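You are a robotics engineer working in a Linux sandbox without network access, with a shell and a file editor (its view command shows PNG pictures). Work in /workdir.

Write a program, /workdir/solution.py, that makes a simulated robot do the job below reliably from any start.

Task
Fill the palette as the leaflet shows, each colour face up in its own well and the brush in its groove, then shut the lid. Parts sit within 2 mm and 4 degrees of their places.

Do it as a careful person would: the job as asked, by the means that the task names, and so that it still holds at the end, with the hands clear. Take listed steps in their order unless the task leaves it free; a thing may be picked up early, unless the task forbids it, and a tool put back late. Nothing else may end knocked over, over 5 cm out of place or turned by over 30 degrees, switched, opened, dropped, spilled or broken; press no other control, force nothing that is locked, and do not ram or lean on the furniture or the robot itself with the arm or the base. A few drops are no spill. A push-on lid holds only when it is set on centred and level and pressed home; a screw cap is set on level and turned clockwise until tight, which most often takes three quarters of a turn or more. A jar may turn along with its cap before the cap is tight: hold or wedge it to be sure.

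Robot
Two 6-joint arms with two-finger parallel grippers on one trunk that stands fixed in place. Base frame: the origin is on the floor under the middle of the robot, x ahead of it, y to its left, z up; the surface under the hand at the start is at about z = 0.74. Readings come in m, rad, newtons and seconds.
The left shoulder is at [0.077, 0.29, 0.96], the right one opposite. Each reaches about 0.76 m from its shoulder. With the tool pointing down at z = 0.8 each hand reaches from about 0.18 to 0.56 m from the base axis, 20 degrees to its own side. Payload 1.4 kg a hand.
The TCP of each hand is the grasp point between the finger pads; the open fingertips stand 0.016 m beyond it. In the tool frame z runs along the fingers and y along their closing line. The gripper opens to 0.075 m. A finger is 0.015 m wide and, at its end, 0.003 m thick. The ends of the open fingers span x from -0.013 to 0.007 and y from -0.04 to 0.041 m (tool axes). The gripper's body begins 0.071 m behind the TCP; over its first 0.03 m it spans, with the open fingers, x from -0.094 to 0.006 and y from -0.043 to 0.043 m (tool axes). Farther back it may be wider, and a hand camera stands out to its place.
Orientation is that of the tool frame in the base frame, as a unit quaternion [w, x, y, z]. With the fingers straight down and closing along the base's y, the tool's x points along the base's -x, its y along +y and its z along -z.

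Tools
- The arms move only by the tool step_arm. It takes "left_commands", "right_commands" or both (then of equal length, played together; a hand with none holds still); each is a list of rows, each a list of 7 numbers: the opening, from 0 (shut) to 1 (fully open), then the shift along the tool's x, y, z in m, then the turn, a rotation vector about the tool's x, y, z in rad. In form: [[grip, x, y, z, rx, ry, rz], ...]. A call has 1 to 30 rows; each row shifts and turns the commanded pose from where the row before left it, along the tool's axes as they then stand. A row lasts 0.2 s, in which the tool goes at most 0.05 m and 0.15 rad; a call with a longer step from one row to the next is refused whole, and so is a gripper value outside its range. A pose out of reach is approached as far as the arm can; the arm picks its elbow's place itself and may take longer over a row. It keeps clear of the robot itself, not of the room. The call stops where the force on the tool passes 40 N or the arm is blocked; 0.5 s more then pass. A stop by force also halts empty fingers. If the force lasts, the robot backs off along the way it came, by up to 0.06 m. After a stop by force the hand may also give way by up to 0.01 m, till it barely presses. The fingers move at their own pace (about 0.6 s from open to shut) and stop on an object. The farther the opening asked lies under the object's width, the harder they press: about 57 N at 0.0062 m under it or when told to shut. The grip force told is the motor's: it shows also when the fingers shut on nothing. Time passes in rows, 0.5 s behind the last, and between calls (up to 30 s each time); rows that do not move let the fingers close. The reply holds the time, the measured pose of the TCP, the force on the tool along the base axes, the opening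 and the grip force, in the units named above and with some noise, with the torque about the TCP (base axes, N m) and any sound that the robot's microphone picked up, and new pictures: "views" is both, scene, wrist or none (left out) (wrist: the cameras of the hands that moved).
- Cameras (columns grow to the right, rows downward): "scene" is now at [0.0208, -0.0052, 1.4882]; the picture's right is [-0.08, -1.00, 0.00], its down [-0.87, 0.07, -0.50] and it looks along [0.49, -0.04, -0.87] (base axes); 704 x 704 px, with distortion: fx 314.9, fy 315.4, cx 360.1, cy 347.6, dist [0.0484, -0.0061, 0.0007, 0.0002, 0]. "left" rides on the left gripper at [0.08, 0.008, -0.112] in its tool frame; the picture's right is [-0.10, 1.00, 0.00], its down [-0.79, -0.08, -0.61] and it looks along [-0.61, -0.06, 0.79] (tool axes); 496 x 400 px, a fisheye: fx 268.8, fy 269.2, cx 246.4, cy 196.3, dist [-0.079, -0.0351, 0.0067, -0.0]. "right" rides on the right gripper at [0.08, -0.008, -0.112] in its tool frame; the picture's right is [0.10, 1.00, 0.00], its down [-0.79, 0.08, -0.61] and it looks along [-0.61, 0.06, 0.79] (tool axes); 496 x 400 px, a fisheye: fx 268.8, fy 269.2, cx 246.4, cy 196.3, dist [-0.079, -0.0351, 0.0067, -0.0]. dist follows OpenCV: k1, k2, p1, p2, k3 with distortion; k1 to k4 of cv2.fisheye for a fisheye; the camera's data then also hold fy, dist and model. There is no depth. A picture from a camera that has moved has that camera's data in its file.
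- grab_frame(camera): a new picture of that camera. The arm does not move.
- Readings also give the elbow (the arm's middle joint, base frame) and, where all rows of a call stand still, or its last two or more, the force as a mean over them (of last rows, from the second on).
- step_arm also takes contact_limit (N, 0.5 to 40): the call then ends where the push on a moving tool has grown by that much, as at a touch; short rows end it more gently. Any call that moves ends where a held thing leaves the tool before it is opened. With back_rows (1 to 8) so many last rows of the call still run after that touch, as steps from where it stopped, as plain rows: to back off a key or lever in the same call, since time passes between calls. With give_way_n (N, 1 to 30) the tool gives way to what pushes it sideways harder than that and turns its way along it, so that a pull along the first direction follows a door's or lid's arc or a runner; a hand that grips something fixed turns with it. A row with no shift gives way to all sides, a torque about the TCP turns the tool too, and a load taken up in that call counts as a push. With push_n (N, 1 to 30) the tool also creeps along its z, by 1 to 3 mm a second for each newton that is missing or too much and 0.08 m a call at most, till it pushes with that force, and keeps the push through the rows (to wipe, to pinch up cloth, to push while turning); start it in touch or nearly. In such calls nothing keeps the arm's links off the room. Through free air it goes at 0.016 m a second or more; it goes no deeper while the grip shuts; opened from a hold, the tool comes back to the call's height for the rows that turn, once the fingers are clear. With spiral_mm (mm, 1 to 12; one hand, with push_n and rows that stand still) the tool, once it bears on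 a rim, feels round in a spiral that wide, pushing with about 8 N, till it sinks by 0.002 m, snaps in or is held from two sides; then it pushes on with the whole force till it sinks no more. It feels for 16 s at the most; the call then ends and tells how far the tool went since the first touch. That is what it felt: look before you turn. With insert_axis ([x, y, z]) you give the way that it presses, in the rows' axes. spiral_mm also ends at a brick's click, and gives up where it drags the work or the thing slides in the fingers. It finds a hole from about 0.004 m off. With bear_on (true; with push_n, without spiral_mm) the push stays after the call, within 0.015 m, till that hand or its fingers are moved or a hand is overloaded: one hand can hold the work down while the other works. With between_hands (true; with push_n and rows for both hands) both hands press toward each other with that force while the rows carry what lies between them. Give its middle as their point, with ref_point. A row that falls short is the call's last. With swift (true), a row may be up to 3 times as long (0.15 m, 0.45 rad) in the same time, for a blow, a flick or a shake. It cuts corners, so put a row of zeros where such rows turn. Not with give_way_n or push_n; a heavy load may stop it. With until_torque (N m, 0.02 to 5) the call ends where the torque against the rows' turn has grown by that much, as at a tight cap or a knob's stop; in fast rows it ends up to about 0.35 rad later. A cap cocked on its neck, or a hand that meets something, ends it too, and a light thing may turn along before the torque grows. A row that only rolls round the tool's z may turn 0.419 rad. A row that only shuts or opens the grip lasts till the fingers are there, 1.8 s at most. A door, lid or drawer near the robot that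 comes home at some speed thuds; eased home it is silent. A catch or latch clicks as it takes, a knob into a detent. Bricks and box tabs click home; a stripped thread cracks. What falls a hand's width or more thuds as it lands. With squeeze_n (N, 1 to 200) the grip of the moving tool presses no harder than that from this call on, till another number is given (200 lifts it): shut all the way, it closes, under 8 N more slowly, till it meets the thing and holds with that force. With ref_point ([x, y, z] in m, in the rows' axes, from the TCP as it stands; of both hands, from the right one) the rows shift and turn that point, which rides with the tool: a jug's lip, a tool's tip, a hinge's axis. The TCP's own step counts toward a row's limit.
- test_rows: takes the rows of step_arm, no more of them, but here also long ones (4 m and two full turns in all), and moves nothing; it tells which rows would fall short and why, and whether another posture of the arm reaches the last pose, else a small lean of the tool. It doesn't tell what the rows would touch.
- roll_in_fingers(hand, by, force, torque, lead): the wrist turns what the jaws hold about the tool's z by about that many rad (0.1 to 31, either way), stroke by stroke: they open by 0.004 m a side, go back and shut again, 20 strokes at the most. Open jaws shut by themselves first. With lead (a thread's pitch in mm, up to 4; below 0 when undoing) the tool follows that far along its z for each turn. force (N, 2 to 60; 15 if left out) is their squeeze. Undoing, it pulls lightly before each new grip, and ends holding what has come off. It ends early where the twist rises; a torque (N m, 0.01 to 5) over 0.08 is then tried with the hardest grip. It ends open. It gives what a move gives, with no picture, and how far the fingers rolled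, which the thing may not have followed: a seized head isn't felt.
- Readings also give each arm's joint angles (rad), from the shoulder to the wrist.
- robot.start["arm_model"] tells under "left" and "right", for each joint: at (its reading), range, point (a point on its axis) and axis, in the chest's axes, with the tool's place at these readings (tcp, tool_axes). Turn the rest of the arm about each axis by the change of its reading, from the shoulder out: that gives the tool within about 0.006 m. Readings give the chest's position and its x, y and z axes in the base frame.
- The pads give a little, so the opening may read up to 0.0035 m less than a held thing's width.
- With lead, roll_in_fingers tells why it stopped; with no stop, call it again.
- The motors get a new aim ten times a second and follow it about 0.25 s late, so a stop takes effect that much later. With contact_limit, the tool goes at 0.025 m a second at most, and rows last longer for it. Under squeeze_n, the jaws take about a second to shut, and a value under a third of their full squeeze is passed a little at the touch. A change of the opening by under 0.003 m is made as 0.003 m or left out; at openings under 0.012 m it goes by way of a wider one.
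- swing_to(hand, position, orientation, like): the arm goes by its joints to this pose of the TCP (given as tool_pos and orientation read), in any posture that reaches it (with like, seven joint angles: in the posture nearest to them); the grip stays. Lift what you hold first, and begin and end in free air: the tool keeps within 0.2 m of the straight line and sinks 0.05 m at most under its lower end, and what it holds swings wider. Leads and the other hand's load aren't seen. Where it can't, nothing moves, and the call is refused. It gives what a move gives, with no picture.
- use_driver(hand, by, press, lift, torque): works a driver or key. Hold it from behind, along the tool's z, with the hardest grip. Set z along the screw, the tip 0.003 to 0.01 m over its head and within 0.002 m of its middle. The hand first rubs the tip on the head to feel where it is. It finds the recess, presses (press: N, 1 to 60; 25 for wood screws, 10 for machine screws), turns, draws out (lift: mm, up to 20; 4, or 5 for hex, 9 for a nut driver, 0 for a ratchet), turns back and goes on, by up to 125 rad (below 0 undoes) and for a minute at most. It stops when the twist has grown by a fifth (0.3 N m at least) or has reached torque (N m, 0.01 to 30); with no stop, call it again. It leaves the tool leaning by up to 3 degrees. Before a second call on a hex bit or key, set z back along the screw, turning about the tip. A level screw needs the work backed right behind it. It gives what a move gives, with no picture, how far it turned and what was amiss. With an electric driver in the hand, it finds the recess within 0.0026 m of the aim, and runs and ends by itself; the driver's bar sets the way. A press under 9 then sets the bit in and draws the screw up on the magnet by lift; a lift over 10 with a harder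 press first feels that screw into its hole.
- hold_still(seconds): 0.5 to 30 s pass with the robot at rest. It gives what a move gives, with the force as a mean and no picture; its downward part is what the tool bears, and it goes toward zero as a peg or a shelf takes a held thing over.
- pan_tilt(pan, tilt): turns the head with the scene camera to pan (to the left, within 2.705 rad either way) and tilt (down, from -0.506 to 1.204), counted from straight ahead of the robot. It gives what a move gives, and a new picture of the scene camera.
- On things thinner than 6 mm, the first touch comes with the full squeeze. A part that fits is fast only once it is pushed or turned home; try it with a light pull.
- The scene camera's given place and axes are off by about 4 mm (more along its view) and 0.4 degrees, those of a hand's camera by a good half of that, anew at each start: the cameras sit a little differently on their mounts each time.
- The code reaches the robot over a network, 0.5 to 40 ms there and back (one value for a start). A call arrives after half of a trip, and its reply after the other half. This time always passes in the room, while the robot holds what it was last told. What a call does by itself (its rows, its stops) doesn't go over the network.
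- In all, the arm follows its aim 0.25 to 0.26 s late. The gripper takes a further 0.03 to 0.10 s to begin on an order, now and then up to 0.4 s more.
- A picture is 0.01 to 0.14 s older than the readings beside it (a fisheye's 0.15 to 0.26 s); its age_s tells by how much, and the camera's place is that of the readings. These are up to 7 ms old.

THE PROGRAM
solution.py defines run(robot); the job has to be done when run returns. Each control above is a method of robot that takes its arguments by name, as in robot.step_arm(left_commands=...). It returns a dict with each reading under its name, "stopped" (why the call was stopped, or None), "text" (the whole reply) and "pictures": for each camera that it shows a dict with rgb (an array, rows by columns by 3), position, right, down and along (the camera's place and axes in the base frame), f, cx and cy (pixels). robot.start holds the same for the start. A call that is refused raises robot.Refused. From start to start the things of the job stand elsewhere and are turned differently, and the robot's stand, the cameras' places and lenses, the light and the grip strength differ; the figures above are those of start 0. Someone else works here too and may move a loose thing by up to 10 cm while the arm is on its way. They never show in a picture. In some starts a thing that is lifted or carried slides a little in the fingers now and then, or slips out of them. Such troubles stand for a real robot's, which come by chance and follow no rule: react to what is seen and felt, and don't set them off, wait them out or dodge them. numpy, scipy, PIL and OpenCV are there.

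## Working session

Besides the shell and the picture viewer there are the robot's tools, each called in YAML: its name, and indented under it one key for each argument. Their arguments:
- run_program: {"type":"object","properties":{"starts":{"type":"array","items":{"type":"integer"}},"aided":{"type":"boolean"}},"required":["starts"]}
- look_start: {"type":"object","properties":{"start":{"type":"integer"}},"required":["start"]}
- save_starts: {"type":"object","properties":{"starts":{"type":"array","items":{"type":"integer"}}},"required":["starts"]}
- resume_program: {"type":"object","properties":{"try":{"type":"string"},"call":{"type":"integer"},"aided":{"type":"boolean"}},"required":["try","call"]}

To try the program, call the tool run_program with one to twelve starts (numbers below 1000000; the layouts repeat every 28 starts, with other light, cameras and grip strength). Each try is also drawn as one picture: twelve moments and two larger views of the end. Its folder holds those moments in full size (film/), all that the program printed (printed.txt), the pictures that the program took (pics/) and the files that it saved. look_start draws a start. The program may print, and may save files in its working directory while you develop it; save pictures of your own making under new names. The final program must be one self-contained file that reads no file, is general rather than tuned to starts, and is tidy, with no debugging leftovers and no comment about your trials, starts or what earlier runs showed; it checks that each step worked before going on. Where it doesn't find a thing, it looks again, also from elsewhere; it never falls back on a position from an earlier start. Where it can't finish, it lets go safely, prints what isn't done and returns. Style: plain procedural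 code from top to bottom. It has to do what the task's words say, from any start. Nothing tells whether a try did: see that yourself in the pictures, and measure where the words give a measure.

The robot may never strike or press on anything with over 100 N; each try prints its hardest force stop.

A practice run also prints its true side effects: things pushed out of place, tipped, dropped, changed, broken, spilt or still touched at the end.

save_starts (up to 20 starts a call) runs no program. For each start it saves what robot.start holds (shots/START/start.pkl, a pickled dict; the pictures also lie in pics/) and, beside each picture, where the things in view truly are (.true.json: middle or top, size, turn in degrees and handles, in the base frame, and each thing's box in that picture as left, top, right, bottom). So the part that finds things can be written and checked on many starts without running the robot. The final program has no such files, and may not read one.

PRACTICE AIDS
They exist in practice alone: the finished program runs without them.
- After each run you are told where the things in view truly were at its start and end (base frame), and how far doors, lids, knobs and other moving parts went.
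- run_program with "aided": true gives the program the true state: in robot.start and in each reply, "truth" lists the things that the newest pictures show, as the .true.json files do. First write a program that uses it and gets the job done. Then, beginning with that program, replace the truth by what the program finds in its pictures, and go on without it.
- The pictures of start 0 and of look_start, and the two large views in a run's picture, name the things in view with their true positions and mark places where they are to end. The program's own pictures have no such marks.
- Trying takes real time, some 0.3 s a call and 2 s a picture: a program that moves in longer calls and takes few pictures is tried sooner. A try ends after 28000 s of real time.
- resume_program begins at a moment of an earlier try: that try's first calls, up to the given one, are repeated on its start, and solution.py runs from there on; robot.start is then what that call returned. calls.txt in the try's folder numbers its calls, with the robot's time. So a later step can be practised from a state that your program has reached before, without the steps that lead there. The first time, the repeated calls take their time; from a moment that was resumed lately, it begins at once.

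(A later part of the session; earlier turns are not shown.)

run_program:
  starts: [236,237,238,239,240,241,242,243,244,245,246,247]
  aided: false

```text
start 236: the program ran to its end; ended at 1050 s after 844 calls; force stops 1, the hardest at 40 N; side effects: none; picture: runs/036_start236/film.png
truly, at the start (base frame, m): palette case middle [0.511, -0.012, 0.745], turned -23.0 degrees; round colour pan middle [0.431, 0.279, 0.748], turned -92.0 degrees; round colour pan middle [0.504, -0.287, 0.748], turned -90.0 degrees; round colour pan middle [0.497, 0.209, 0.748], turned -92.0 degrees; round colour pan middle [0.428, 0.143, 0.748], turned -92.0 degrees; round colour pan middle [0.429, 0.211, 0.748], turned -92.0 degrees; round colour pan middle [0.499, 0.277, 0.748], turned -92.0 degrees; round colour pan middle [0.488, -0.237, 0.748], turned 117.0 degrees; round colour pan middle [0.496, 0.142, 0.748], turned -92.0 degrees; oblong powder pan middle [0.435, -0.39, 0.748], turned -90.0 degrees; oblong powder pan middle [0.504, -0.375, 0.748], turned -90.0 degrees; double-ended brush middle [0.434, -0.262, 0.756], turned -90.0 degrees; palette lid middle [0.547, 0.071, 0.81], turned to 108.7 degrees (shut 0.0, open 108.0); pressed pan tray middle [0.463, 0.21, 0.745], turned -92.0 degrees; pan and brush tray middle [0.47, -0.305, 0.748], turned -90.0 degrees
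truly, at the end (base frame, m): palette case middle [0.472, -0.013, 0.745], turned -24.0 degrees; round colour pan middle [0.402, 0.055, 0.75], turned 162.0 degrees; round colour pan middle [0.439, 0.04, 0.75], turned -5.0 degrees; round colour pan middle [0.476, 0.024, 0.75], turned -169.0 degrees; round colour pan middle [0.512, 0.008, 0.75], turned 78.0 degrees; round colour pan middle [0.387, 0.019, 0.75], turned -156.0 degrees; round colour pan middle [0.423, 0.002, 0.75], turned -115.0 degrees; round colour pan middle [0.46, -0.014, 0.75], turned -42.0 degrees; round colour pan middle [0.496, -0.029, 0.75], turned 79.0 degrees; oblong powder pan middle [0.561, -0.014, 0.75], turned -24.0 degrees; oblong powder pan middle [0.546, -0.05, 0.75], turned -24.0 degrees; double-ended brush middle [0.454, -0.051, 0.751], turned 158.0 degrees; face cloth middle [0.496, 0.466, 0.758], its own corners [[0.594, 0.554, 0.756], [0.405, 0.555, 0.747], [0.396, 0.403, 0.747], [0.594, 0.376, 0.751]], 39% lying open; face cloth tray middle [0.495, 0.465, 0.76], turned -90.0 degrees; pan and brush tray middle [0.47, -0.305, 0.748], turned -90.0 degrees; pressed pan tray middle [0.463, 0.21, 0.745], turned -92.0 degrees
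truly, parts that move: palette lid turns from 0 (shut) to 108 (open) degrees: 108.7 at the start, -0 to 109.8 on the way, -0 at the end

start 237: the program ran to its end; ended at 1692 s after 1311 calls; force stops 0; side effects: none; picture: runs/036_start237/film.png
truly, at the start (base frame, m): palette case middle [0.587, -0.06, 0.745], turned 176.0 degrees; round colour pan middle [0.48, 0.247, 0.748], turned -93.0 degrees; round colour pan middle [0.537, -0.34, 0.748], turned -85.0 degrees; round colour pan middle [0.544, 0.176, 0.748], turned -93.0 degrees; round colour pan middle [0.473, 0.112, 0.748], turned -93.0 degrees; round colour pan middle [0.477, 0.18, 0.748], turned -93.0 degrees; round colour pan middle [0.548, 0.244, 0.748], turned -93.0 degrees; round colour pan middle [0.519, -0.265, 0.748], turned -16.0 degrees; round colour pan middle [0.541, 0.109, 0.748], turned -93.0 degrees; oblong powder pan middle [0.478, -0.449, 0.748], turned -85.0 degrees; oblong powder pan middle [0.545, -0.428, 0.748], turned -85.0 degrees; double-ended brush middle [0.465, -0.322, 0.756], turned -85.0 degrees; palette lid middle [0.58, -0.151, 0.81], turned to 108.7 degrees (shut 0.0, open 108.0); face cloth middle [0.546, 0.416, 0.758], its own corners [[0.644, 0.504, 0.756], [0.455, 0.505, 0.747], [0.446, 0.353, 0.747], [0.644, 0.326, 0.751]], 39% lying open; face cloth tray middle [0.545, 0.415, 0.76], turned -90.0 degrees; pan and brush tray middle [0.505, -0.361, 0.748], turned -85.0 degrees
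truly, at the end (base frame, m): palette case middle [0.546, -0.061, 0.745], turned 175.0 degrees; round colour pan middle [0.634, -0.104, 0.75], turned -88.0 degrees; round colour pan middle [0.593, -0.101, 0.75], turned -91.0 degrees; round colour pan middle [0.554, -0.097, 0.75], turned 21.0 degrees; round colour pan middle [0.514, -0.094, 0.75], turned -164.0 degrees; round colour pan middle [0.637, -0.063, 0.75], turned -1.0 degrees; round colour pan middle [0.596, -0.06, 0.75], turned 20.0 degrees; round colour pan middle [0.557, -0.057, 0.75], turned 18.0 degrees; round colour pan middle [0.516, -0.054, 0.75], turned 4.0 degrees; oblong powder pan middle [0.461, -0.089, 0.75], turned -5.0 degrees; oblong powder pan middle [0.464, -0.05, 0.75], turned -5.0 degrees; double-ended brush middle [0.55, -0.018, 0.751], turned 175.0 degrees; pan and brush tray middle [0.505, -0.361, 0.748], turned -85.0 degrees; face cloth middle [0.546, 0.416, 0.758], its own corners [[0.644, 0.504, 0.756], [0.455, 0.505, 0.747], [0.446, 0.353, 0.747], [0.644, 0.326, 0.751]], 39% lying open; face cloth tray middle [0.545, 0.415, 0.76], turned -90.0 degrees; pressed pan tray middle [0.511, 0.178, 0.745], turned -93.0 degrees
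truly, parts that move: palette lid turns from 0 (shut) to 108 (open) degrees: 108.7 at the start, 66.5 to 110 on the way, 69 at the end
Not done: shutting the lid

start 238: the program ran to its end; ended at 839 s after 689 calls; force stops 0; side effects: none; picture: runs/036_start238/film.png
truly, at the start (base frame, m): palette case middle [0.449, -0.025, 0.745], turned -115.0 degrees; round colour pan middle [0.436, 0.298, 0.748], turned -90.0 degrees; round colour pan middle [0.504, -0.287, 0.748], turned -90.0 degrees; round colour pan middle [0.504, 0.23, 0.748], turned -90.0 degrees; round colour pan middle [0.436, 0.162, 0.748], turned -90.0 degrees; round colour pan middle [0.436, 0.23, 0.748], turned -90.0 degrees; round colour pan middle [0.504, 0.298, 0.748], turned -90.0 degrees; round colour pan middle [0.504, -0.22, 0.748], turned -90.0 degrees; round colour pan middle [0.504, 0.162, 0.748], turned -90.0 degrees; oblong powder pan middle [0.435, -0.39, 0.748], turned -90.0 degrees; oblong powder pan middle [0.504, -0.375, 0.748], turned -90.0 degrees; double-ended brush middle [0.434, -0.262, 0.756], turned -90.0 degrees; palette lid middle [0.532, -0.064, 0.81], turned to 108.7 degrees (shut 0.0, open 108.0); pressed pan tray middle [0.47, 0.23, 0.745], turned -90.0 degrees; pan and brush tray middle [0.47, -0.305, 0.748], turned -90.0 degrees; face cloth middle [0.496, 0.466, 0.758], its own corners [[0.594, 0.554, 0.756], [0.405, 0.555, 0.747], [0.396, 0.403, 0.747], [0.594, 0.376, 0.751]], 39% lying open
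truly, at the end (base frame, m): palette case middle [0.45, -0.026, 0.745], turned -115.0 degrees; round colour pan middle [0.52, 0.043, 0.75], turned -113.0 degrees; round colour pan middle [0.503, 0.006, 0.75], turned -116.0 degrees; round colour pan middle [0.487, -0.03, 0.75], turned -105.0 degrees; round colour pan middle [0.47, -0.067, 0.75], turned -127.0 degrees; round colour pan middle [0.483, 0.059, 0.75], turned 136.0 degrees; round colour pan middle [0.466, 0.023, 0.75], turned 108.0 degrees; round colour pan middle [0.449, -0.014, 0.75], turned 39.0 degrees; round colour pan middle [0.433, -0.05, 0.75], turned -131.0 degrees; oblong powder pan middle [0.447, -0.115, 0.75], turned -115.0 degrees; oblong powder pan middle [0.411, -0.099, 0.75], turned 65.0 degrees; double-ended brush middle [0.413, -0.007, 0.751], turned 65.0 degrees; face cloth middle [0.496, 0.466, 0.758], its own corners [[0.594, 0.554, 0.756], [0.405, 0.555, 0.747], [0.396, 0.403, 0.747], [0.594, 0.376, 0.751]], 39% lying open; face cloth tray middle [0.495, 0.465, 0.76], turned -90.0 degrees; pan and brush tray middle [0.47, -0.305, 0.748], turned -90.0 degrees; pressed pan tray middle [0.47, 0.23, 0.745], turned -90.0 degrees
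truly, parts that move: palette lid turns from 0 (shut) to 108 (open) degrees: 108.7 at the start, -0 to 109.4 on the way, -0 at the end

start 239: the program ran to its end; ended at 1055 s after 827 calls; force stops 0; side effects: none; picture: runs/036_start239/film.png
truly, at the start (base frame, m): palette case middle [0.446, -0.165, 0.745], turned -170.0 degrees; round colour pan middle [0.429, 0.212, 0.748], turned -99.0 degrees; round colour pan middle [0.51, -0.39, 0.748], turned -92.0 degrees; round colour pan middle [0.487, 0.135, 0.748], turned -99.0 degrees; round colour pan middle [0.409, 0.078, 0.748], turned -99.0 degrees; round colour pan middle [0.419, 0.145, 0.748], turned -99.0 degrees; round colour pan middle [0.497, 0.202, 0.748], turned -99.0 degrees; round colour pan middle [0.495, -0.319, 0.748], turned 18.0 degrees; round colour pan middle [0.477, 0.068, 0.748], turned -99.0 degrees; oblong powder pan middle [0.438, -0.491, 0.748], turned -92.0 degrees; oblong powder pan middle [0.507, -0.478, 0.748], turned -92.0 degrees; double-ended brush middle [0.44, -0.363, 0.756], turned -92.0 degrees; palette lid middle [0.462, -0.255, 0.81], turned to 108.7 degrees (shut 0.0, open 108.0); face cloth middle [0.496, 0.366, 0.758], its own corners [[0.594, 0.454, 0.756], [0.405, 0.455, 0.747], [0.396, 0.303, 0.747], [0.594, 0.276, 0.751]], 39% lying open; face cloth tray middle [0.495, 0.365, 0.76], turned -90.0 degrees; pan and brush tray middle [0.475, -0.407, 0.748], turned -92.0 degrees
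truly, at the end (base frame, m): palette case middle [0.446, -0.163, 0.745], turned -170.0 degrees; round colour pan middle [0.542, -0.182, 0.75], turned 42.0 degrees; round colour pan middle [0.501, -0.189, 0.75], turned 87.0 degrees; round colour pan middle [0.462, -0.196, 0.75], turned -43.0 degrees; round colour pan middle [0.423, -0.203, 0.75], turned 60.0 degrees; round colour pan middle [0.534, -0.143, 0.75], turned -87.0 degrees; round colour pan middle [0.494, -0.15, 0.75], turned -77.0 degrees; round colour pan middle [0.456, -0.157, 0.75], turned 35.0 degrees; round colour pan middle [0.416, -0.164, 0.75], turned -119.0 degrees; oblong powder pan middle [0.37, -0.212, 0.75], turned 10.0 degrees; oblong powder pan middle [0.364, -0.173, 0.75], turned 10.0 degrees; double-ended brush middle [0.44, -0.122, 0.751], turned -169.0 degrees; pan and brush tray middle [0.474, -0.407, 0.748], turned -91.0 degrees; face cloth middle [0.496, 0.366, 0.758], its own corners [[0.594, 0.454, 0.756], [0.405, 0.455, 0.747], [0.396, 0.303, 0.747], [0.594, 0.276, 0.751]], 39% lying open; face cloth tray middle [0.495, 0.365, 0.76], turned -90.0 degrees; palette lid middle [0.445, -0.161, 0.759], turned to -0.0 degrees (shut 0.0, open 108.0)
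truly, parts that move: palette lid turns from 0 (shut) to 108 (open) degrees: 108.7 at the start, -0 to 110 on the way, -0 at the end

start 240: the program ran to its end; ended at 1014 s after 817 calls; force stops 0; side effects: none; picture: runs/036_start240/film.png
truly, at the start (base frame, m): palette case middle [0.428, 0.06, 0.745], turned 9.0 degrees; round colour pan middle [0.434, 0.389, 0.748], turned -88.0 degrees; round colour pan middle [0.49, -0.179, 0.748], turned -83.0 degrees; round colour pan middle [0.504, 0.323, 0.748], turned -88.0 degrees; round colour pan middle [0.438, 0.253, 0.748], turned -88.0 degrees; round colour pan middle [0.436, 0.321, 0.748], turned -88.0 degrees; round colour pan middle [0.502, 0.391, 0.748], turned -88.0 degrees; round colour pan middle [0.482, -0.113, 0.748], turned -83.0 degrees; round colour pan middle [0.506, 0.255, 0.748], turned -88.0 degrees; oblong powder pan middle [0.435, -0.29, 0.748], turned -83.0 degrees; oblong powder pan middle [0.501, -0.266, 0.748], turned -83.0 degrees; double-ended brush middle [0.417, -0.163, 0.756], turned -83.0 degrees; palette lid middle [0.414, 0.15, 0.81], turned to 108.7 degrees (shut 0.0, open 108.0); pressed pan tray middle [0.47, 0.322, 0.745], turned -88.0 degrees; pan and brush tray middle [0.459, -0.201, 0.748], turned -83.0 degrees; face cloth middle [0.496, 0.566, 0.758], its own corners [[0.594, 0.654, 0.756], [0.405, 0.655, 0.747], [0.396, 0.503, 0.747], [0.594, 0.476, 0.751]], 39% lying open
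truly, at the end (base frame, m): palette case middle [0.428, 0.06, 0.745], turned 9.0 degrees; round colour pan middle [0.334, 0.08, 0.75], turned -153.0 degrees; round colour pan middle [0.372, 0.087, 0.75], turned 20.0 degrees; round colour pan middle [0.412, 0.092, 0.75], turned 135.0 degrees; round colour pan middle [0.452, 0.1, 0.75], turned 168.0 degrees; round colour pan middle [0.34, 0.041, 0.75], turned -99.0 degrees; round colour pan middle [0.379, 0.048, 0.75], turned -111.0 degrees; round colour pan middle [0.418, 0.053, 0.75], turned -63.0 degrees; round colour pan middle [0.458, 0.06, 0.75], turned -92.0 degrees; oblong powder pan middle [0.504, 0.108, 0.75], turned 9.0 degrees; oblong powder pan middle [0.511, 0.069, 0.75], turned -171.0 degrees; double-ended brush middle [0.435, 0.018, 0.751], turned -170.0 degrees; pressed pan tray middle [0.469, 0.322, 0.745], turned -88.0 degrees; face cloth middle [0.496, 0.566, 0.758], its own corners [[0.594, 0.654, 0.756], [0.405, 0.655, 0.747], [0.396, 0.503, 0.747], [0.594, 0.476, 0.751]], 39% lying open; face cloth tray middle [0.495, 0.565, 0.76], turned -90.0 degrees; pan and brush tray middle [0.459, -0.201, 0.748], turned -83.0 degrees
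truly, parts that move: palette lid turns from 0 (shut) to 108 (open) degrees: 108.7 at the start, -0 to 109.1 on the way, -0 at the end

start 241: the program ran to its end; ended at 1183 s after 994 calls; force stops 0; side effects: none; picture: runs/036_start241/film.png
truly, at the start (base frame, m): palette case middle [0.5, -0.115, 0.745], turned 173.0 degrees; round colour pan middle [0.456, 0.238, 0.748], turned -85.0 degrees; round colour pan middle [0.533, -0.331, 0.748], turned -89.0 degrees; round colour pan middle [0.53, 0.176, 0.748], turned -85.0 degrees; round colour pan middle [0.468, 0.103, 0.748], turned -85.0 degrees; round colour pan middle [0.462, 0.17, 0.748], turned -85.0 degrees; round colour pan middle [0.524, 0.244, 0.748], turned -85.0 degrees; round colour pan middle [0.532, -0.264, 0.748], turned -89.0 degrees; round colour pan middle [0.535, 0.108, 0.748], turned -85.0 degrees; oblong powder pan middle [0.467, -0.435, 0.748], turned -89.0 degrees; oblong powder pan middle [0.535, -0.419, 0.748], turned -89.0 degrees; double-ended brush middle [0.463, -0.307, 0.756], turned -89.0 degrees; palette lid middle [0.489, -0.205, 0.81], turned to 108.7 degrees (shut 0.0, open 108.0); face cloth middle [0.546, 0.416, 0.758], its own corners [[0.644, 0.504, 0.756], [0.455, 0.505, 0.747], [0.446, 0.353, 0.747], [0.644, 0.326, 0.751]], 39% lying open; face cloth tray middle [0.545, 0.415, 0.76], turned -90.0 degrees; pan and brush tray middle [0.5, -0.349, 0.748], turned -89.0 degrees
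truly, at the end (base frame, m): palette case middle [0.5, -0.115, 0.745], turned 173.0 degrees; round colour pan middle [0.587, -0.161, 0.75], turned -76.0 degrees; round colour pan middle [0.546, -0.156, 0.75], turned -100.0 degrees; round colour pan middle [0.507, -0.151, 0.75], turned -140.0 degrees; round colour pan middle [0.466, -0.146, 0.75], turned -176.0 degrees; round colour pan middle [0.592, -0.121, 0.75], turned -107.0 degrees; round colour pan middle [0.552, -0.116, 0.75], turned -177.0 degrees; round colour pan middle [0.512, -0.112, 0.75], turned -139.0 degrees; round colour pan middle [0.472, -0.106, 0.75], turned -18.0 degrees; oblong powder pan middle [0.414, -0.139, 0.75], turned -7.0 degrees; oblong powder pan middle [0.419, -0.099, 0.75], turned 173.0 degrees; double-ended brush middle [0.507, -0.074, 0.751], turned 174.0 degrees; pan and brush tray middle [0.499, -0.349, 0.748], turned -88.0 degrees; face cloth middle [0.546, 0.416, 0.758], its own corners [[0.644, 0.504, 0.756], [0.455, 0.505, 0.747], [0.446, 0.353, 0.747], [0.644, 0.326, 0.751]], 39% lying open; face cloth tray middle [0.545, 0.415, 0.76], turned -90.0 degrees; pressed pan tray middle [0.496, 0.173, 0.745], turned -85.0 degrees
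truly, parts that move: palette lid turns from 0 (shut) to 108 (open) degrees: 108.7 at the start, -0 to 109.2 on the way, -0 at the end

start 242: the program ran to its end; ended at 846 s after 722 calls; force stops 0; side effects: none; picture: runs/036_start242/film.png
truly, at the start (base frame, m): palette case middle [0.471, -0.069, 0.745], turned -138.0 degrees; round colour pan middle [0.421, 0.243, 0.748], turned -87.0 degrees; round colour pan middle [0.504, -0.337, 0.748], turned -90.0 degrees; round colour pan middle [0.493, 0.179, 0.748], turned -87.0 degrees; round colour pan middle [0.429, 0.107, 0.748], turned -87.0 degrees; round colour pan middle [0.425, 0.175, 0.748], turned -87.0 degrees; round colour pan middle [0.489, 0.247, 0.748], turned -87.0 degrees; round colour pan middle [0.483, -0.272, 0.748], turned -132.0 degrees; round colour pan middle [0.497, 0.111, 0.748], turned -87.0 degrees; oblong powder pan middle [0.435, -0.44, 0.748], turned -90.0 degrees; oblong powder pan middle [0.504, -0.425, 0.748], turned -90.0 degrees; double-ended brush middle [0.434, -0.312, 0.756], turned -90.0 degrees; pressed pan tray middle [0.459, 0.177, 0.745], turned -87.0 degrees; palette lid middle [0.531, -0.138, 0.81], turned to 108.7 degrees (shut 0.0, open 108.0); face cloth middle [0.496, 0.416, 0.758], its own corners [[0.594, 0.504, 0.756], [0.405, 0.505, 0.747], [0.396, 0.353, 0.747], [0.594, 0.326, 0.751]], 39% lying open; face cloth tray middle [0.495, 0.415, 0.76], turned -90.0 degrees
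truly, at the end (base frame, m): palette case middle [0.471, -0.07, 0.745], turned -138.0 degrees; round colour pan middle [0.561, -0.036, 0.75], turned -137.0 degrees; round colour pan middle [0.531, -0.063, 0.75], turned -127.0 degrees; round colour pan middle [0.502, -0.089, 0.75], turned -133.0 degrees; round colour pan middle [0.472, -0.116, 0.75], turned -145.0 degrees; round colour pan middle [0.535, -0.005, 0.75], turned -117.0 degrees; round colour pan middle [0.505, -0.032, 0.75], turned -115.0 degrees; round colour pan middle [0.476, -0.059, 0.75], turned 9.0 degrees; round colour pan middle [0.446, -0.086, 0.75], turned -149.0 degrees; oblong powder pan middle [0.433, -0.152, 0.75], turned -138.0 degrees; oblong powder pan middle [0.406, -0.123, 0.75], turned 42.0 degrees; double-ended brush middle [0.443, -0.038, 0.751], turned -138.0 degrees; face cloth middle [0.496, 0.416, 0.758], its own corners [[0.594, 0.504, 0.756], [0.405, 0.505, 0.747], [0.396, 0.353, 0.747], [0.594, 0.326, 0.751]], 39% lying open; face cloth tray middle [0.495, 0.415, 0.76], turned -90.0 degrees; pan and brush tray middle [0.47, -0.355, 0.748], turned -90.0 degrees; pressed pan tray middle [0.459, 0.177, 0.745], turned -87.0 degrees
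truly, parts that move: palette lid turns from 0 (shut) to 108 (open) degrees: 108.7 at the start, -0 to 109.3 on the way, -0 at the end

start 243: the program ran to its end; ended at 2537 s after 2036 calls; force stops 0; side effects: none; picture: runs/036_start243/film.png
truly, at the start (base frame, m): palette case middle [0.501, 0.029, 0.745], turned -131.0 degrees; round colour pan middle [0.477, 0.349, 0.748], turned -86.0 degrees; round colour pan middle [0.539, -0.247, 0.748], turned -88.0 degrees; round colour pan middle [0.55, 0.286, 0.748], turned -86.0 degrees; round colour pan middle [0.487, 0.213, 0.748], turned -86.0 degrees; round colour pan middle [0.482, 0.281, 0.748], turned -86.0 degrees; round colour pan middle [0.545, 0.353, 0.748], turned -86.0 degrees; round colour pan middle [0.537, -0.18, 0.748], turned -88.0 degrees; round colour pan middle [0.554, 0.218, 0.748], turned -86.0 degrees; oblong powder pan middle [0.474, -0.353, 0.748], turned -88.0 degrees; oblong powder pan middle [0.542, -0.335, 0.748], turned -88.0 degrees; double-ended brush middle [0.468, -0.225, 0.756], turned -88.0 degrees; face cloth middle [0.546, 0.516, 0.758], its own corners [[0.644, 0.604, 0.756], [0.455, 0.605, 0.747], [0.446, 0.453, 0.747], [0.644, 0.426, 0.751]], 39% lying open; face cloth tray middle [0.545, 0.515, 0.76], turned -90.0 degrees; pan and brush tray middle [0.506, -0.267, 0.748], turned -88.0 degrees; pressed pan tray middle [0.516, 0.283, 0.745], turned -86.0 degrees
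truly, at the end (base frame, m): palette case middle [0.503, 0.026, 0.745], turned -131.0 degrees; round colour pan middle [0.589, 0.071, 0.75], turned -124.0 degrees; round colour pan middle [0.562, 0.04, 0.75], turned -142.0 degrees; round colour pan middle [0.536, 0.011, 0.75], turned -133.0 degrees; round colour pan middle [0.51, -0.019, 0.75], turned -144.0 degrees; round colour pan middle [0.559, 0.098, 0.75], turned -107.0 degrees; round colour pan middle [0.532, 0.067, 0.75], turned 90.0 degrees; round colour pan middle [0.506, 0.037, 0.75], turned -156.0 degrees; round colour pan middle [0.479, 0.007, 0.75], turned 100.0 degrees; oblong powder pan middle [0.474, -0.059, 0.75], turned -131.0 degrees; oblong powder pan middle [0.444, -0.034, 0.75], turned -132.0 degrees; double-ended brush middle [0.473, 0.054, 0.751], turned 49.0 degrees; face cloth middle [0.546, 0.516, 0.758], its own corners [[0.644, 0.604, 0.756], [0.455, 0.605, 0.747], [0.446, 0.453, 0.747], [0.644, 0.426, 0.751]], 39% lying open; face cloth tray middle [0.545, 0.515, 0.76], turned -90.0 degrees; pan and brush tray middle [0.506, -0.267, 0.748], turned -88.0 degrees; pressed pan tray middle [0.516, 0.283, 0.745], turned -86.0 degrees
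truly, parts that move: palette lid turns from 0 (shut) to 108 (open) degrees: 108.7 at the start, 108.7 to 110 on the way, 110 at the end
Not done: brush, shutting the lid

start 244: the program ran to its end; ended at 832 s after 707 calls; force stops 0; side effects: none; picture: runs/036_start244/film.png
truly, at the start (base frame, m): palette case middle [0.418, -0.029, 0.745], turned -99.0 degrees; round colour pan middle [0.415, 0.298, 0.748], turned -85.0 degrees; round colour pan middle [0.491, -0.299, 0.748], turned -92.0 degrees; round colour pan middle [0.488, 0.236, 0.748], turned -85.0 degrees; round colour pan middle [0.426, 0.163, 0.748], turned -85.0 degrees; round colour pan middle [0.42, 0.23, 0.748], turned -85.0 degrees; round colour pan middle [0.483, 0.304, 0.748], turned -85.0 degrees; round colour pan middle [0.493, -0.232, 0.748], turned -92.0 degrees; round colour pan middle [0.494, 0.168, 0.748], turned -85.0 degrees; oblong powder pan middle [0.418, -0.399, 0.748], turned -92.0 degrees; oblong powder pan middle [0.487, -0.387, 0.748], turned -92.0 degrees; double-ended brush middle [0.422, -0.271, 0.756], turned -92.0 degrees; palette lid middle [0.508, -0.043, 0.81], turned to 108.7 degrees (shut 0.0, open 108.0); pressed pan tray middle [0.454, 0.233, 0.745], turned -85.0 degrees; pan and brush tray middle [0.456, -0.315, 0.748], turned -92.0 degrees; face cloth middle [0.496, 0.466, 0.758], its own corners [[0.594, 0.554, 0.756], [0.405, 0.555, 0.747], [0.396, 0.403, 0.747], [0.594, 0.376, 0.751]], 39% lying open
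truly, at the end (base frame, m): palette case middle [0.418, -0.03, 0.745], turned -99.0 degrees; round colour pan middle [0.467, 0.055, 0.75], turned -88.0 degrees; round colour pan middle [0.461, 0.014, 0.75], turned -107.0 degrees; round colour pan middle [0.455, -0.025, 0.75], turned -94.0 degrees; round colour pan middle [0.448, -0.064, 0.75], turned -88.0 degrees; round colour pan middle [0.428, 0.06, 0.75], turned 151.0 degrees; round colour pan middle [0.421, 0.021, 0.75], turned 178.0 degrees; round colour pan middle [0.414, -0.019, 0.75], turned 26.0 degrees; round colour pan middle [0.409, -0.059, 0.75], turned 67.0 degrees; oblong powder pan middle [0.44, -0.118, 0.75], turned -99.0 degrees; oblong powder pan middle [0.4, -0.112, 0.75], turned -99.0 degrees; double-ended brush middle [0.376, -0.022, 0.751], turned -99.0 degrees; face cloth middle [0.496, 0.466, 0.758], its own corners [[0.594, 0.554, 0.756], [0.405, 0.555, 0.747], [0.396, 0.403, 0.747], [0.594, 0.376, 0.751]], 39% lying open; face cloth tray middle [0.495, 0.465, 0.76], turned -90.0 degrees; pan and brush tray middle [0.456, -0.315, 0.748], turned -92.0 degrees; pressed pan tray middle [0.455, 0.233, 0.745], turned -85.0 degrees
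truly, parts that move: palette lid turns from 0 (shut) to 108 (open) degrees: 108.7 at the start, -0 to 109.4 on the way, -0 at the end

start 245: the program ran to its end; ended at 908 s after 750 calls; force stops 0; side effects: none; picture: runs/036_start245/film.png
truly, at the start (base frame, m): palette case middle [0.515, 0.046, 0.745], turned -24.0 degrees; round colour pan middle [0.435, 0.388, 0.748], turned -89.0 degrees; round colour pan middle [0.491, -0.207, 0.748], turned -94.0 degrees; round colour pan middle [0.505, 0.321, 0.748], turned -89.0 degrees; round colour pan middle [0.438, 0.252, 0.748], turned -89.0 degrees; round colour pan middle [0.437, 0.32, 0.748], turned -89.0 degrees; round colour pan middle [0.503, 0.389, 0.748], turned -89.0 degrees; round colour pan middle [0.514, -0.124, 0.748], turned 56.0 degrees; round colour pan middle [0.506, 0.253, 0.748], turned -89.0 degrees; oblong powder pan middle [0.415, -0.304, 0.748], turned -94.0 degrees; oblong powder pan middle [0.485, -0.294, 0.748], turned -94.0 degrees; double-ended brush middle [0.423, -0.176, 0.756], turned -94.0 degrees; pressed pan tray middle [0.471, 0.321, 0.745], turned -89.0 degrees; palette lid middle [0.552, 0.13, 0.81], turned to 108.7 degrees (shut 0.0, open 108.0); pan and brush tray middle [0.456, -0.222, 0.748], turned -94.0 degrees; face cloth middle [0.496, 0.566, 0.758], its own corners [[0.594, 0.654, 0.756], [0.405, 0.655, 0.747], [0.396, 0.503, 0.747], [0.594, 0.476, 0.751]], 39% lying open
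truly, at the end (base frame, m): palette case middle [0.477, 0.052, 0.745], turned -23.0 degrees; round colour pan middle [0.407, 0.12, 0.75], turned -146.0 degrees; round colour pan middle [0.444, 0.104, 0.75], turned -25.0 degrees; round colour pan middle [0.48, 0.089, 0.75], turned 101.0 degrees; round colour pan middle [0.517, 0.073, 0.75], turned 134.0 degrees; round colour pan middle [0.391, 0.082, 0.75], turned -170.0 degrees; round colour pan middle [0.429, 0.067, 0.75], turned 176.0 degrees; round colour pan middle [0.465, 0.052, 0.75], turned 121.0 degrees; round colour pan middle [0.502, 0.036, 0.75], turned 21.0 degrees; oblong powder pan middle [0.566, 0.051, 0.75], turned -23.0 degrees; oblong powder pan middle [0.551, 0.016, 0.75], turned 157.0 degrees; double-ended brush middle [0.461, 0.014, 0.751], turned 157.0 degrees; face cloth middle [0.496, 0.566, 0.758], its own corners [[0.594, 0.654, 0.756], [0.405, 0.655, 0.747], [0.396, 0.503, 0.747], [0.594, 0.476, 0.751]], 39% lying open; pressed pan tray middle [0.471, 0.321, 0.745], turned -89.0 degrees; face cloth tray middle [0.495, 0.565, 0.76], turned -90.0 degrees; pan and brush tray middle [0.456, -0.222, 0.748], turned -94.0 degrees
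truly, parts that move: palette lid turns from 0 (shut) to 108 (open) degrees: 108.7 at the start, -0 to 110 on the way, -0 at the end

start 246: the program ran to its end; ended at 960 s after 816 calls; force stops 0; side effects: none; picture: runs/036_start246/film.png
truly, at the start (base frame, m): palette case middle [0.503, -0.009, 0.745], turned -14.0 degrees; round colour pan middle [0.453, 0.306, 0.748], turned -80.0 degrees; round colour pan middle [0.544, -0.235, 0.748], turned -88.0 degrees; round colour pan middle [0.533, 0.252, 0.748], turned -80.0 degrees; round colour pan middle [0.478, 0.172, 0.748], turned -80.0 degrees; round colour pan middle [0.466, 0.239, 0.748], turned -80.0 degrees; round colour pan middle [0.52, 0.319, 0.748], turned -80.0 degrees; round colour pan middle [0.523, -0.18, 0.748], turned 97.0 degrees; round colour pan middle [0.545, 0.185, 0.748], turned -80.0 degrees; oblong powder pan middle [0.478, -0.34, 0.748], turned -88.0 degrees; oblong powder pan middle [0.547, -0.323, 0.748], turned -88.0 degrees; double-ended brush middle [0.473, -0.212, 0.756], turned -88.0 degrees; pressed pan tray middle [0.499, 0.246, 0.745], turned -80.0 degrees; palette lid middle [0.526, 0.079, 0.81], turned to 108.7 degrees (shut 0.0, open 108.0); pan and brush tray middle [0.511, -0.254, 0.748], turned -88.0 degrees; face cloth middle [0.546, 0.516, 0.758], its own corners [[0.644, 0.604, 0.756], [0.455, 0.605, 0.747], [0.446, 0.453, 0.747], [0.644, 0.426, 0.751]], 39% lying open
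truly, at the end (base frame, m): palette case middle [0.46, -0.012, 0.745], turned -15.0 degrees; round colour pan middle [0.381, 0.045, 0.75], turned -145.0 degrees; round colour pan middle [0.419, 0.035, 0.75], turned -11.0 degrees; round colour pan middle [0.457, 0.025, 0.75], turned 106.0 degrees; round colour pan middle [0.496, 0.015, 0.75], turned 177.0 degrees; round colour pan middle [0.37, 0.006, 0.75], turned -132.0 degrees; round colour pan middle [0.408, -0.004, 0.75], turned -161.0 degrees; round colour pan middle [0.448, -0.015, 0.75], turned 90.0 degrees; round colour pan middle [0.487, -0.024, 0.75], turned -103.0 degrees; oblong powder pan middle [0.548, 0.0, 0.75], turned -15.0 degrees; oblong powder pan middle [0.539, -0.038, 0.75], turned -15.0 degrees; double-ended brush middle [0.451, -0.053, 0.751], turned -14.0 degrees; face cloth middle [0.546, 0.516, 0.758], its own corners [[0.644, 0.604, 0.756], [0.455, 0.605, 0.747], [0.446, 0.453, 0.747], [0.644, 0.426, 0.751]], 39% lying open; face cloth tray middle [0.545, 0.515, 0.76], turned -90.0 degrees; pressed pan tray middle [0.499, 0.245, 0.745], turned -80.0 degrees; pan and brush tray middle [0.511, -0.254, 0.748], turned -88.0 degrees
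truly, parts that move: palette lid turns from 0 (shut) to 108 (open) degrees: 108.7 at the start, -0 to 110 on the way, -0 at the end

start 247: the program ran to its end; ended at 999 s after 814 calls; force stops 0; side effects: none; picture: runs/036_start247/film.png
truly, at the start (base frame, m): palette case middle [0.461, -0.022, 0.745], turned -60.0 degrees; round colour pan middle [0.436, 0.298, 0.748], turned -90.0 degrees; round colour pan middle [0.504, -0.287, 0.748], turned -90.0 degrees; round colour pan middle [0.504, 0.23, 0.748], turned -90.0 degrees; round colour pan middle [0.436, 0.162, 0.748], turned -90.0 degrees; round colour pan middle [0.436, 0.23, 0.748], turned -90.0 degrees; round colour pan middle [0.504, 0.298, 0.748], turned -90.0 degrees; round colour pan middle [0.513, -0.199, 0.748], turned -45.0 degrees; round colour pan middle [0.504, 0.162, 0.748], turned -90.0 degrees; oblong powder pan middle [0.435, -0.39, 0.748], turned -90.0 degrees; oblong powder pan middle [0.504, -0.375, 0.748], turned -90.0 degrees; double-ended brush middle [0.434, -0.262, 0.756], turned -90.0 degrees; palette lid middle [0.54, 0.024, 0.81], turned to 108.7 degrees (shut 0.0, open 108.0); pressed pan tray middle [0.47, 0.23, 0.745], turned -90.0 degrees; pan and brush tray middle [0.47, -0.305, 0.748], turned -90.0 degrees; face cloth middle [0.496, 0.466, 0.758], its own corners [[0.594, 0.554, 0.756], [0.405, 0.555, 0.747], [0.396, 0.403, 0.747], [0.594, 0.376, 0.751]], 39% lying open
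truly, at the end (base frame, m): palette case middle [0.462, -0.022, 0.745], turned -60.0 degrees; round colour pan middle [0.447, 0.074, 0.75], turned 171.0 degrees; round colour pan middle [0.468, 0.039, 0.75], turned -55.0 degrees; round colour pan middle [0.488, 0.004, 0.75], turned -71.0 degrees; round colour pan middle [0.507, -0.03, 0.75], turned -88.0 degrees; round colour pan middle [0.413, 0.054, 0.75], turned -149.0 degrees; round colour pan middle [0.433, 0.02, 0.75], turned -173.0 degrees; round colour pan middle [0.453, -0.015, 0.75], turned -35.0 degrees; round colour pan middle [0.472, -0.05, 0.75], turned 53.0 degrees; oblong powder pan middle [0.534, -0.077, 0.75], turned -60.0 degrees; oblong powder pan middle [0.499, -0.096, 0.75], turned -60.0 degrees; double-ended brush middle [0.425, -0.042, 0.751], turned -61.0 degrees; face cloth middle [0.496, 0.466, 0.758], its own corners [[0.594, 0.554, 0.756], [0.405, 0.555, 0.747], [0.396, 0.403, 0.747], [0.594, 0.376, 0.751]], 39% lying open; face cloth tray middle [0.495, 0.465, 0.76], turned -90.0 degrees; pan and brush tray middle [0.47, -0.305, 0.748], turned -90.0 degrees; pressed pan tray middle [0.47, 0.23, 0.745], turned -90.0 degrees
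truly, parts that move: palette lid turns from 0 (shut) to 108 (open) degrees: 108.7 at the start, -0 to 109.3 on the way, -0 at the end
```

```bash
cd /workdir && ls runs/036_start237 runs/036_start243 && tail -n 110 runs/036_start237/calls.txt | cut -c1-200
```

```text
runs/036_start237:
calls.txt
film
film.png
pics
printed.txt
solution.py

runs/036_start243:
calls.txt
film
film.png
pics
printed.txt
solution.py
1202 1533.3 s step_arm
1203 1534.4 s step_arm
1204 1535.6 s step_arm
1205 1536.7 s step_arm
1206 1537.9 s step_arm
1207 1539.0 s step_arm
1208 1540.2 s step_arm
1209 1541.3 s step_arm
1210 1542.4 s step_arm
1211 1543.6 s step_arm
1212 1544.7 s step_arm
1213 1545.9 s step_arm
1214 1547.0 s step_arm
1215 1548.2 s step_arm
1216 1549.3 s step_arm
1217 1550.5 s step_arm
1218 1551.6 s step_arm
1219 1552.8 s step_arm
1220 1553.9 s step_arm
1221 1555.1 s step_arm
1222 1556.2 s step_arm
1223 1557.3 s step_arm
1224 1558.5 s step_arm
1225 1559.6 s step_arm
1226 1560.8 s step_arm
1227 1561.9 s step_arm
1228 1563.1 s step_arm
1229 1566.0 s step_arm
1230 1568.0 s step_arm
1231 1572.5 s step_arm
1232 1573.6 s pan_tilt
1233 1576.9 s step_arm
1234 1576.9 s grab_frame
1235 1579.0 s step_arm
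1236 1585.5 s step_arm
1237 1586.9 s step_arm
1238 1588.2 s step_arm
1239 1589.4 s step_arm
1240 1590.5 s step_arm
1241 1591.7 s step_arm
1242 1592.8 s step_arm
1243 1594.0 s step_arm
1244 1595.1 s step_arm
1245 1596.3 s step_arm
1246 1597.4 s step_arm
1247 1598.5 s step_arm
1248 1599.7 s step_arm
1249 1600.8 s step_arm
1250 1602.0 s step_arm
1251 1603.1 s step_arm
1252 1604.3 s step_arm
1253 1605.4 s step_arm
1254 1606.6 s step_arm
1255 1607.7 s step_arm
1256 1608.9 s step_arm
1257 1610.0 s step_arm
1258 1611.2 s step_arm
1259 1612.3 s step_arm
1260 1613.5 s step_arm
1261 1614.6 s step_arm
1262 1615.8 s step_arm
1263 1616.9 s step_arm
1264 1618.0 s step_arm
1265 1619.2 s step_arm
1266 1620.3 s step_arm
1267 1621.5 s step_arm
1268 1622.6 s step_arm
1269 1625.8 s step_arm
1270 1627.5 s step_arm
1271 1632.1 s step_arm
1272 1633.2 s pan_tilt
1273 1636.5 s step_arm
1274 1636.6 s grab_frame
1275 1638.8 s step_arm
1276 1645.4 s step_arm
1277 1646.7 s step_arm
1278 1648.1 s step_arm
1279 1649.2 s step_arm
1280 1650.4 s step_arm
1281 1651.5 s step_arm
1282 1652.7 s step_arm
1283 1653.8 s step_arm
1284 1654.9 s step_arm
1285 1656.1 s step_arm
1286 1657.2 s step_arm
1287 1658.4 s step_arm
1288 1659.5 s step_arm
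1289 1660.7 s step_arm
1290 1661.8 s step_arm
1291 1663.0 s step_arm
1292 1664.1 s step_arm
1293 1665.2 s step_arm
1294 1666.4 s step_arm
1295 1667.5 s step_arm
1296 1668.7 s step_arm
1297 1669.8 s step_arm
1298 1671.0 s step_arm
1299 1672.1 s step_arm
1300 1673.3 s step_arm
1301 1674.4 s step_arm
1302 1675.6 s step_arm
1303 1676.7 s step_arm
1304 1677.8 s step_arm
1305 1679.0 s step_arm
1306 1680.2 s step_arm
1307 1681.3 s step_arm
1308 1682.4 s step_arm
1309 1685.6 s step_arm
1310 1687.3 s step_arm
1311 1691.9 s step_arm
```

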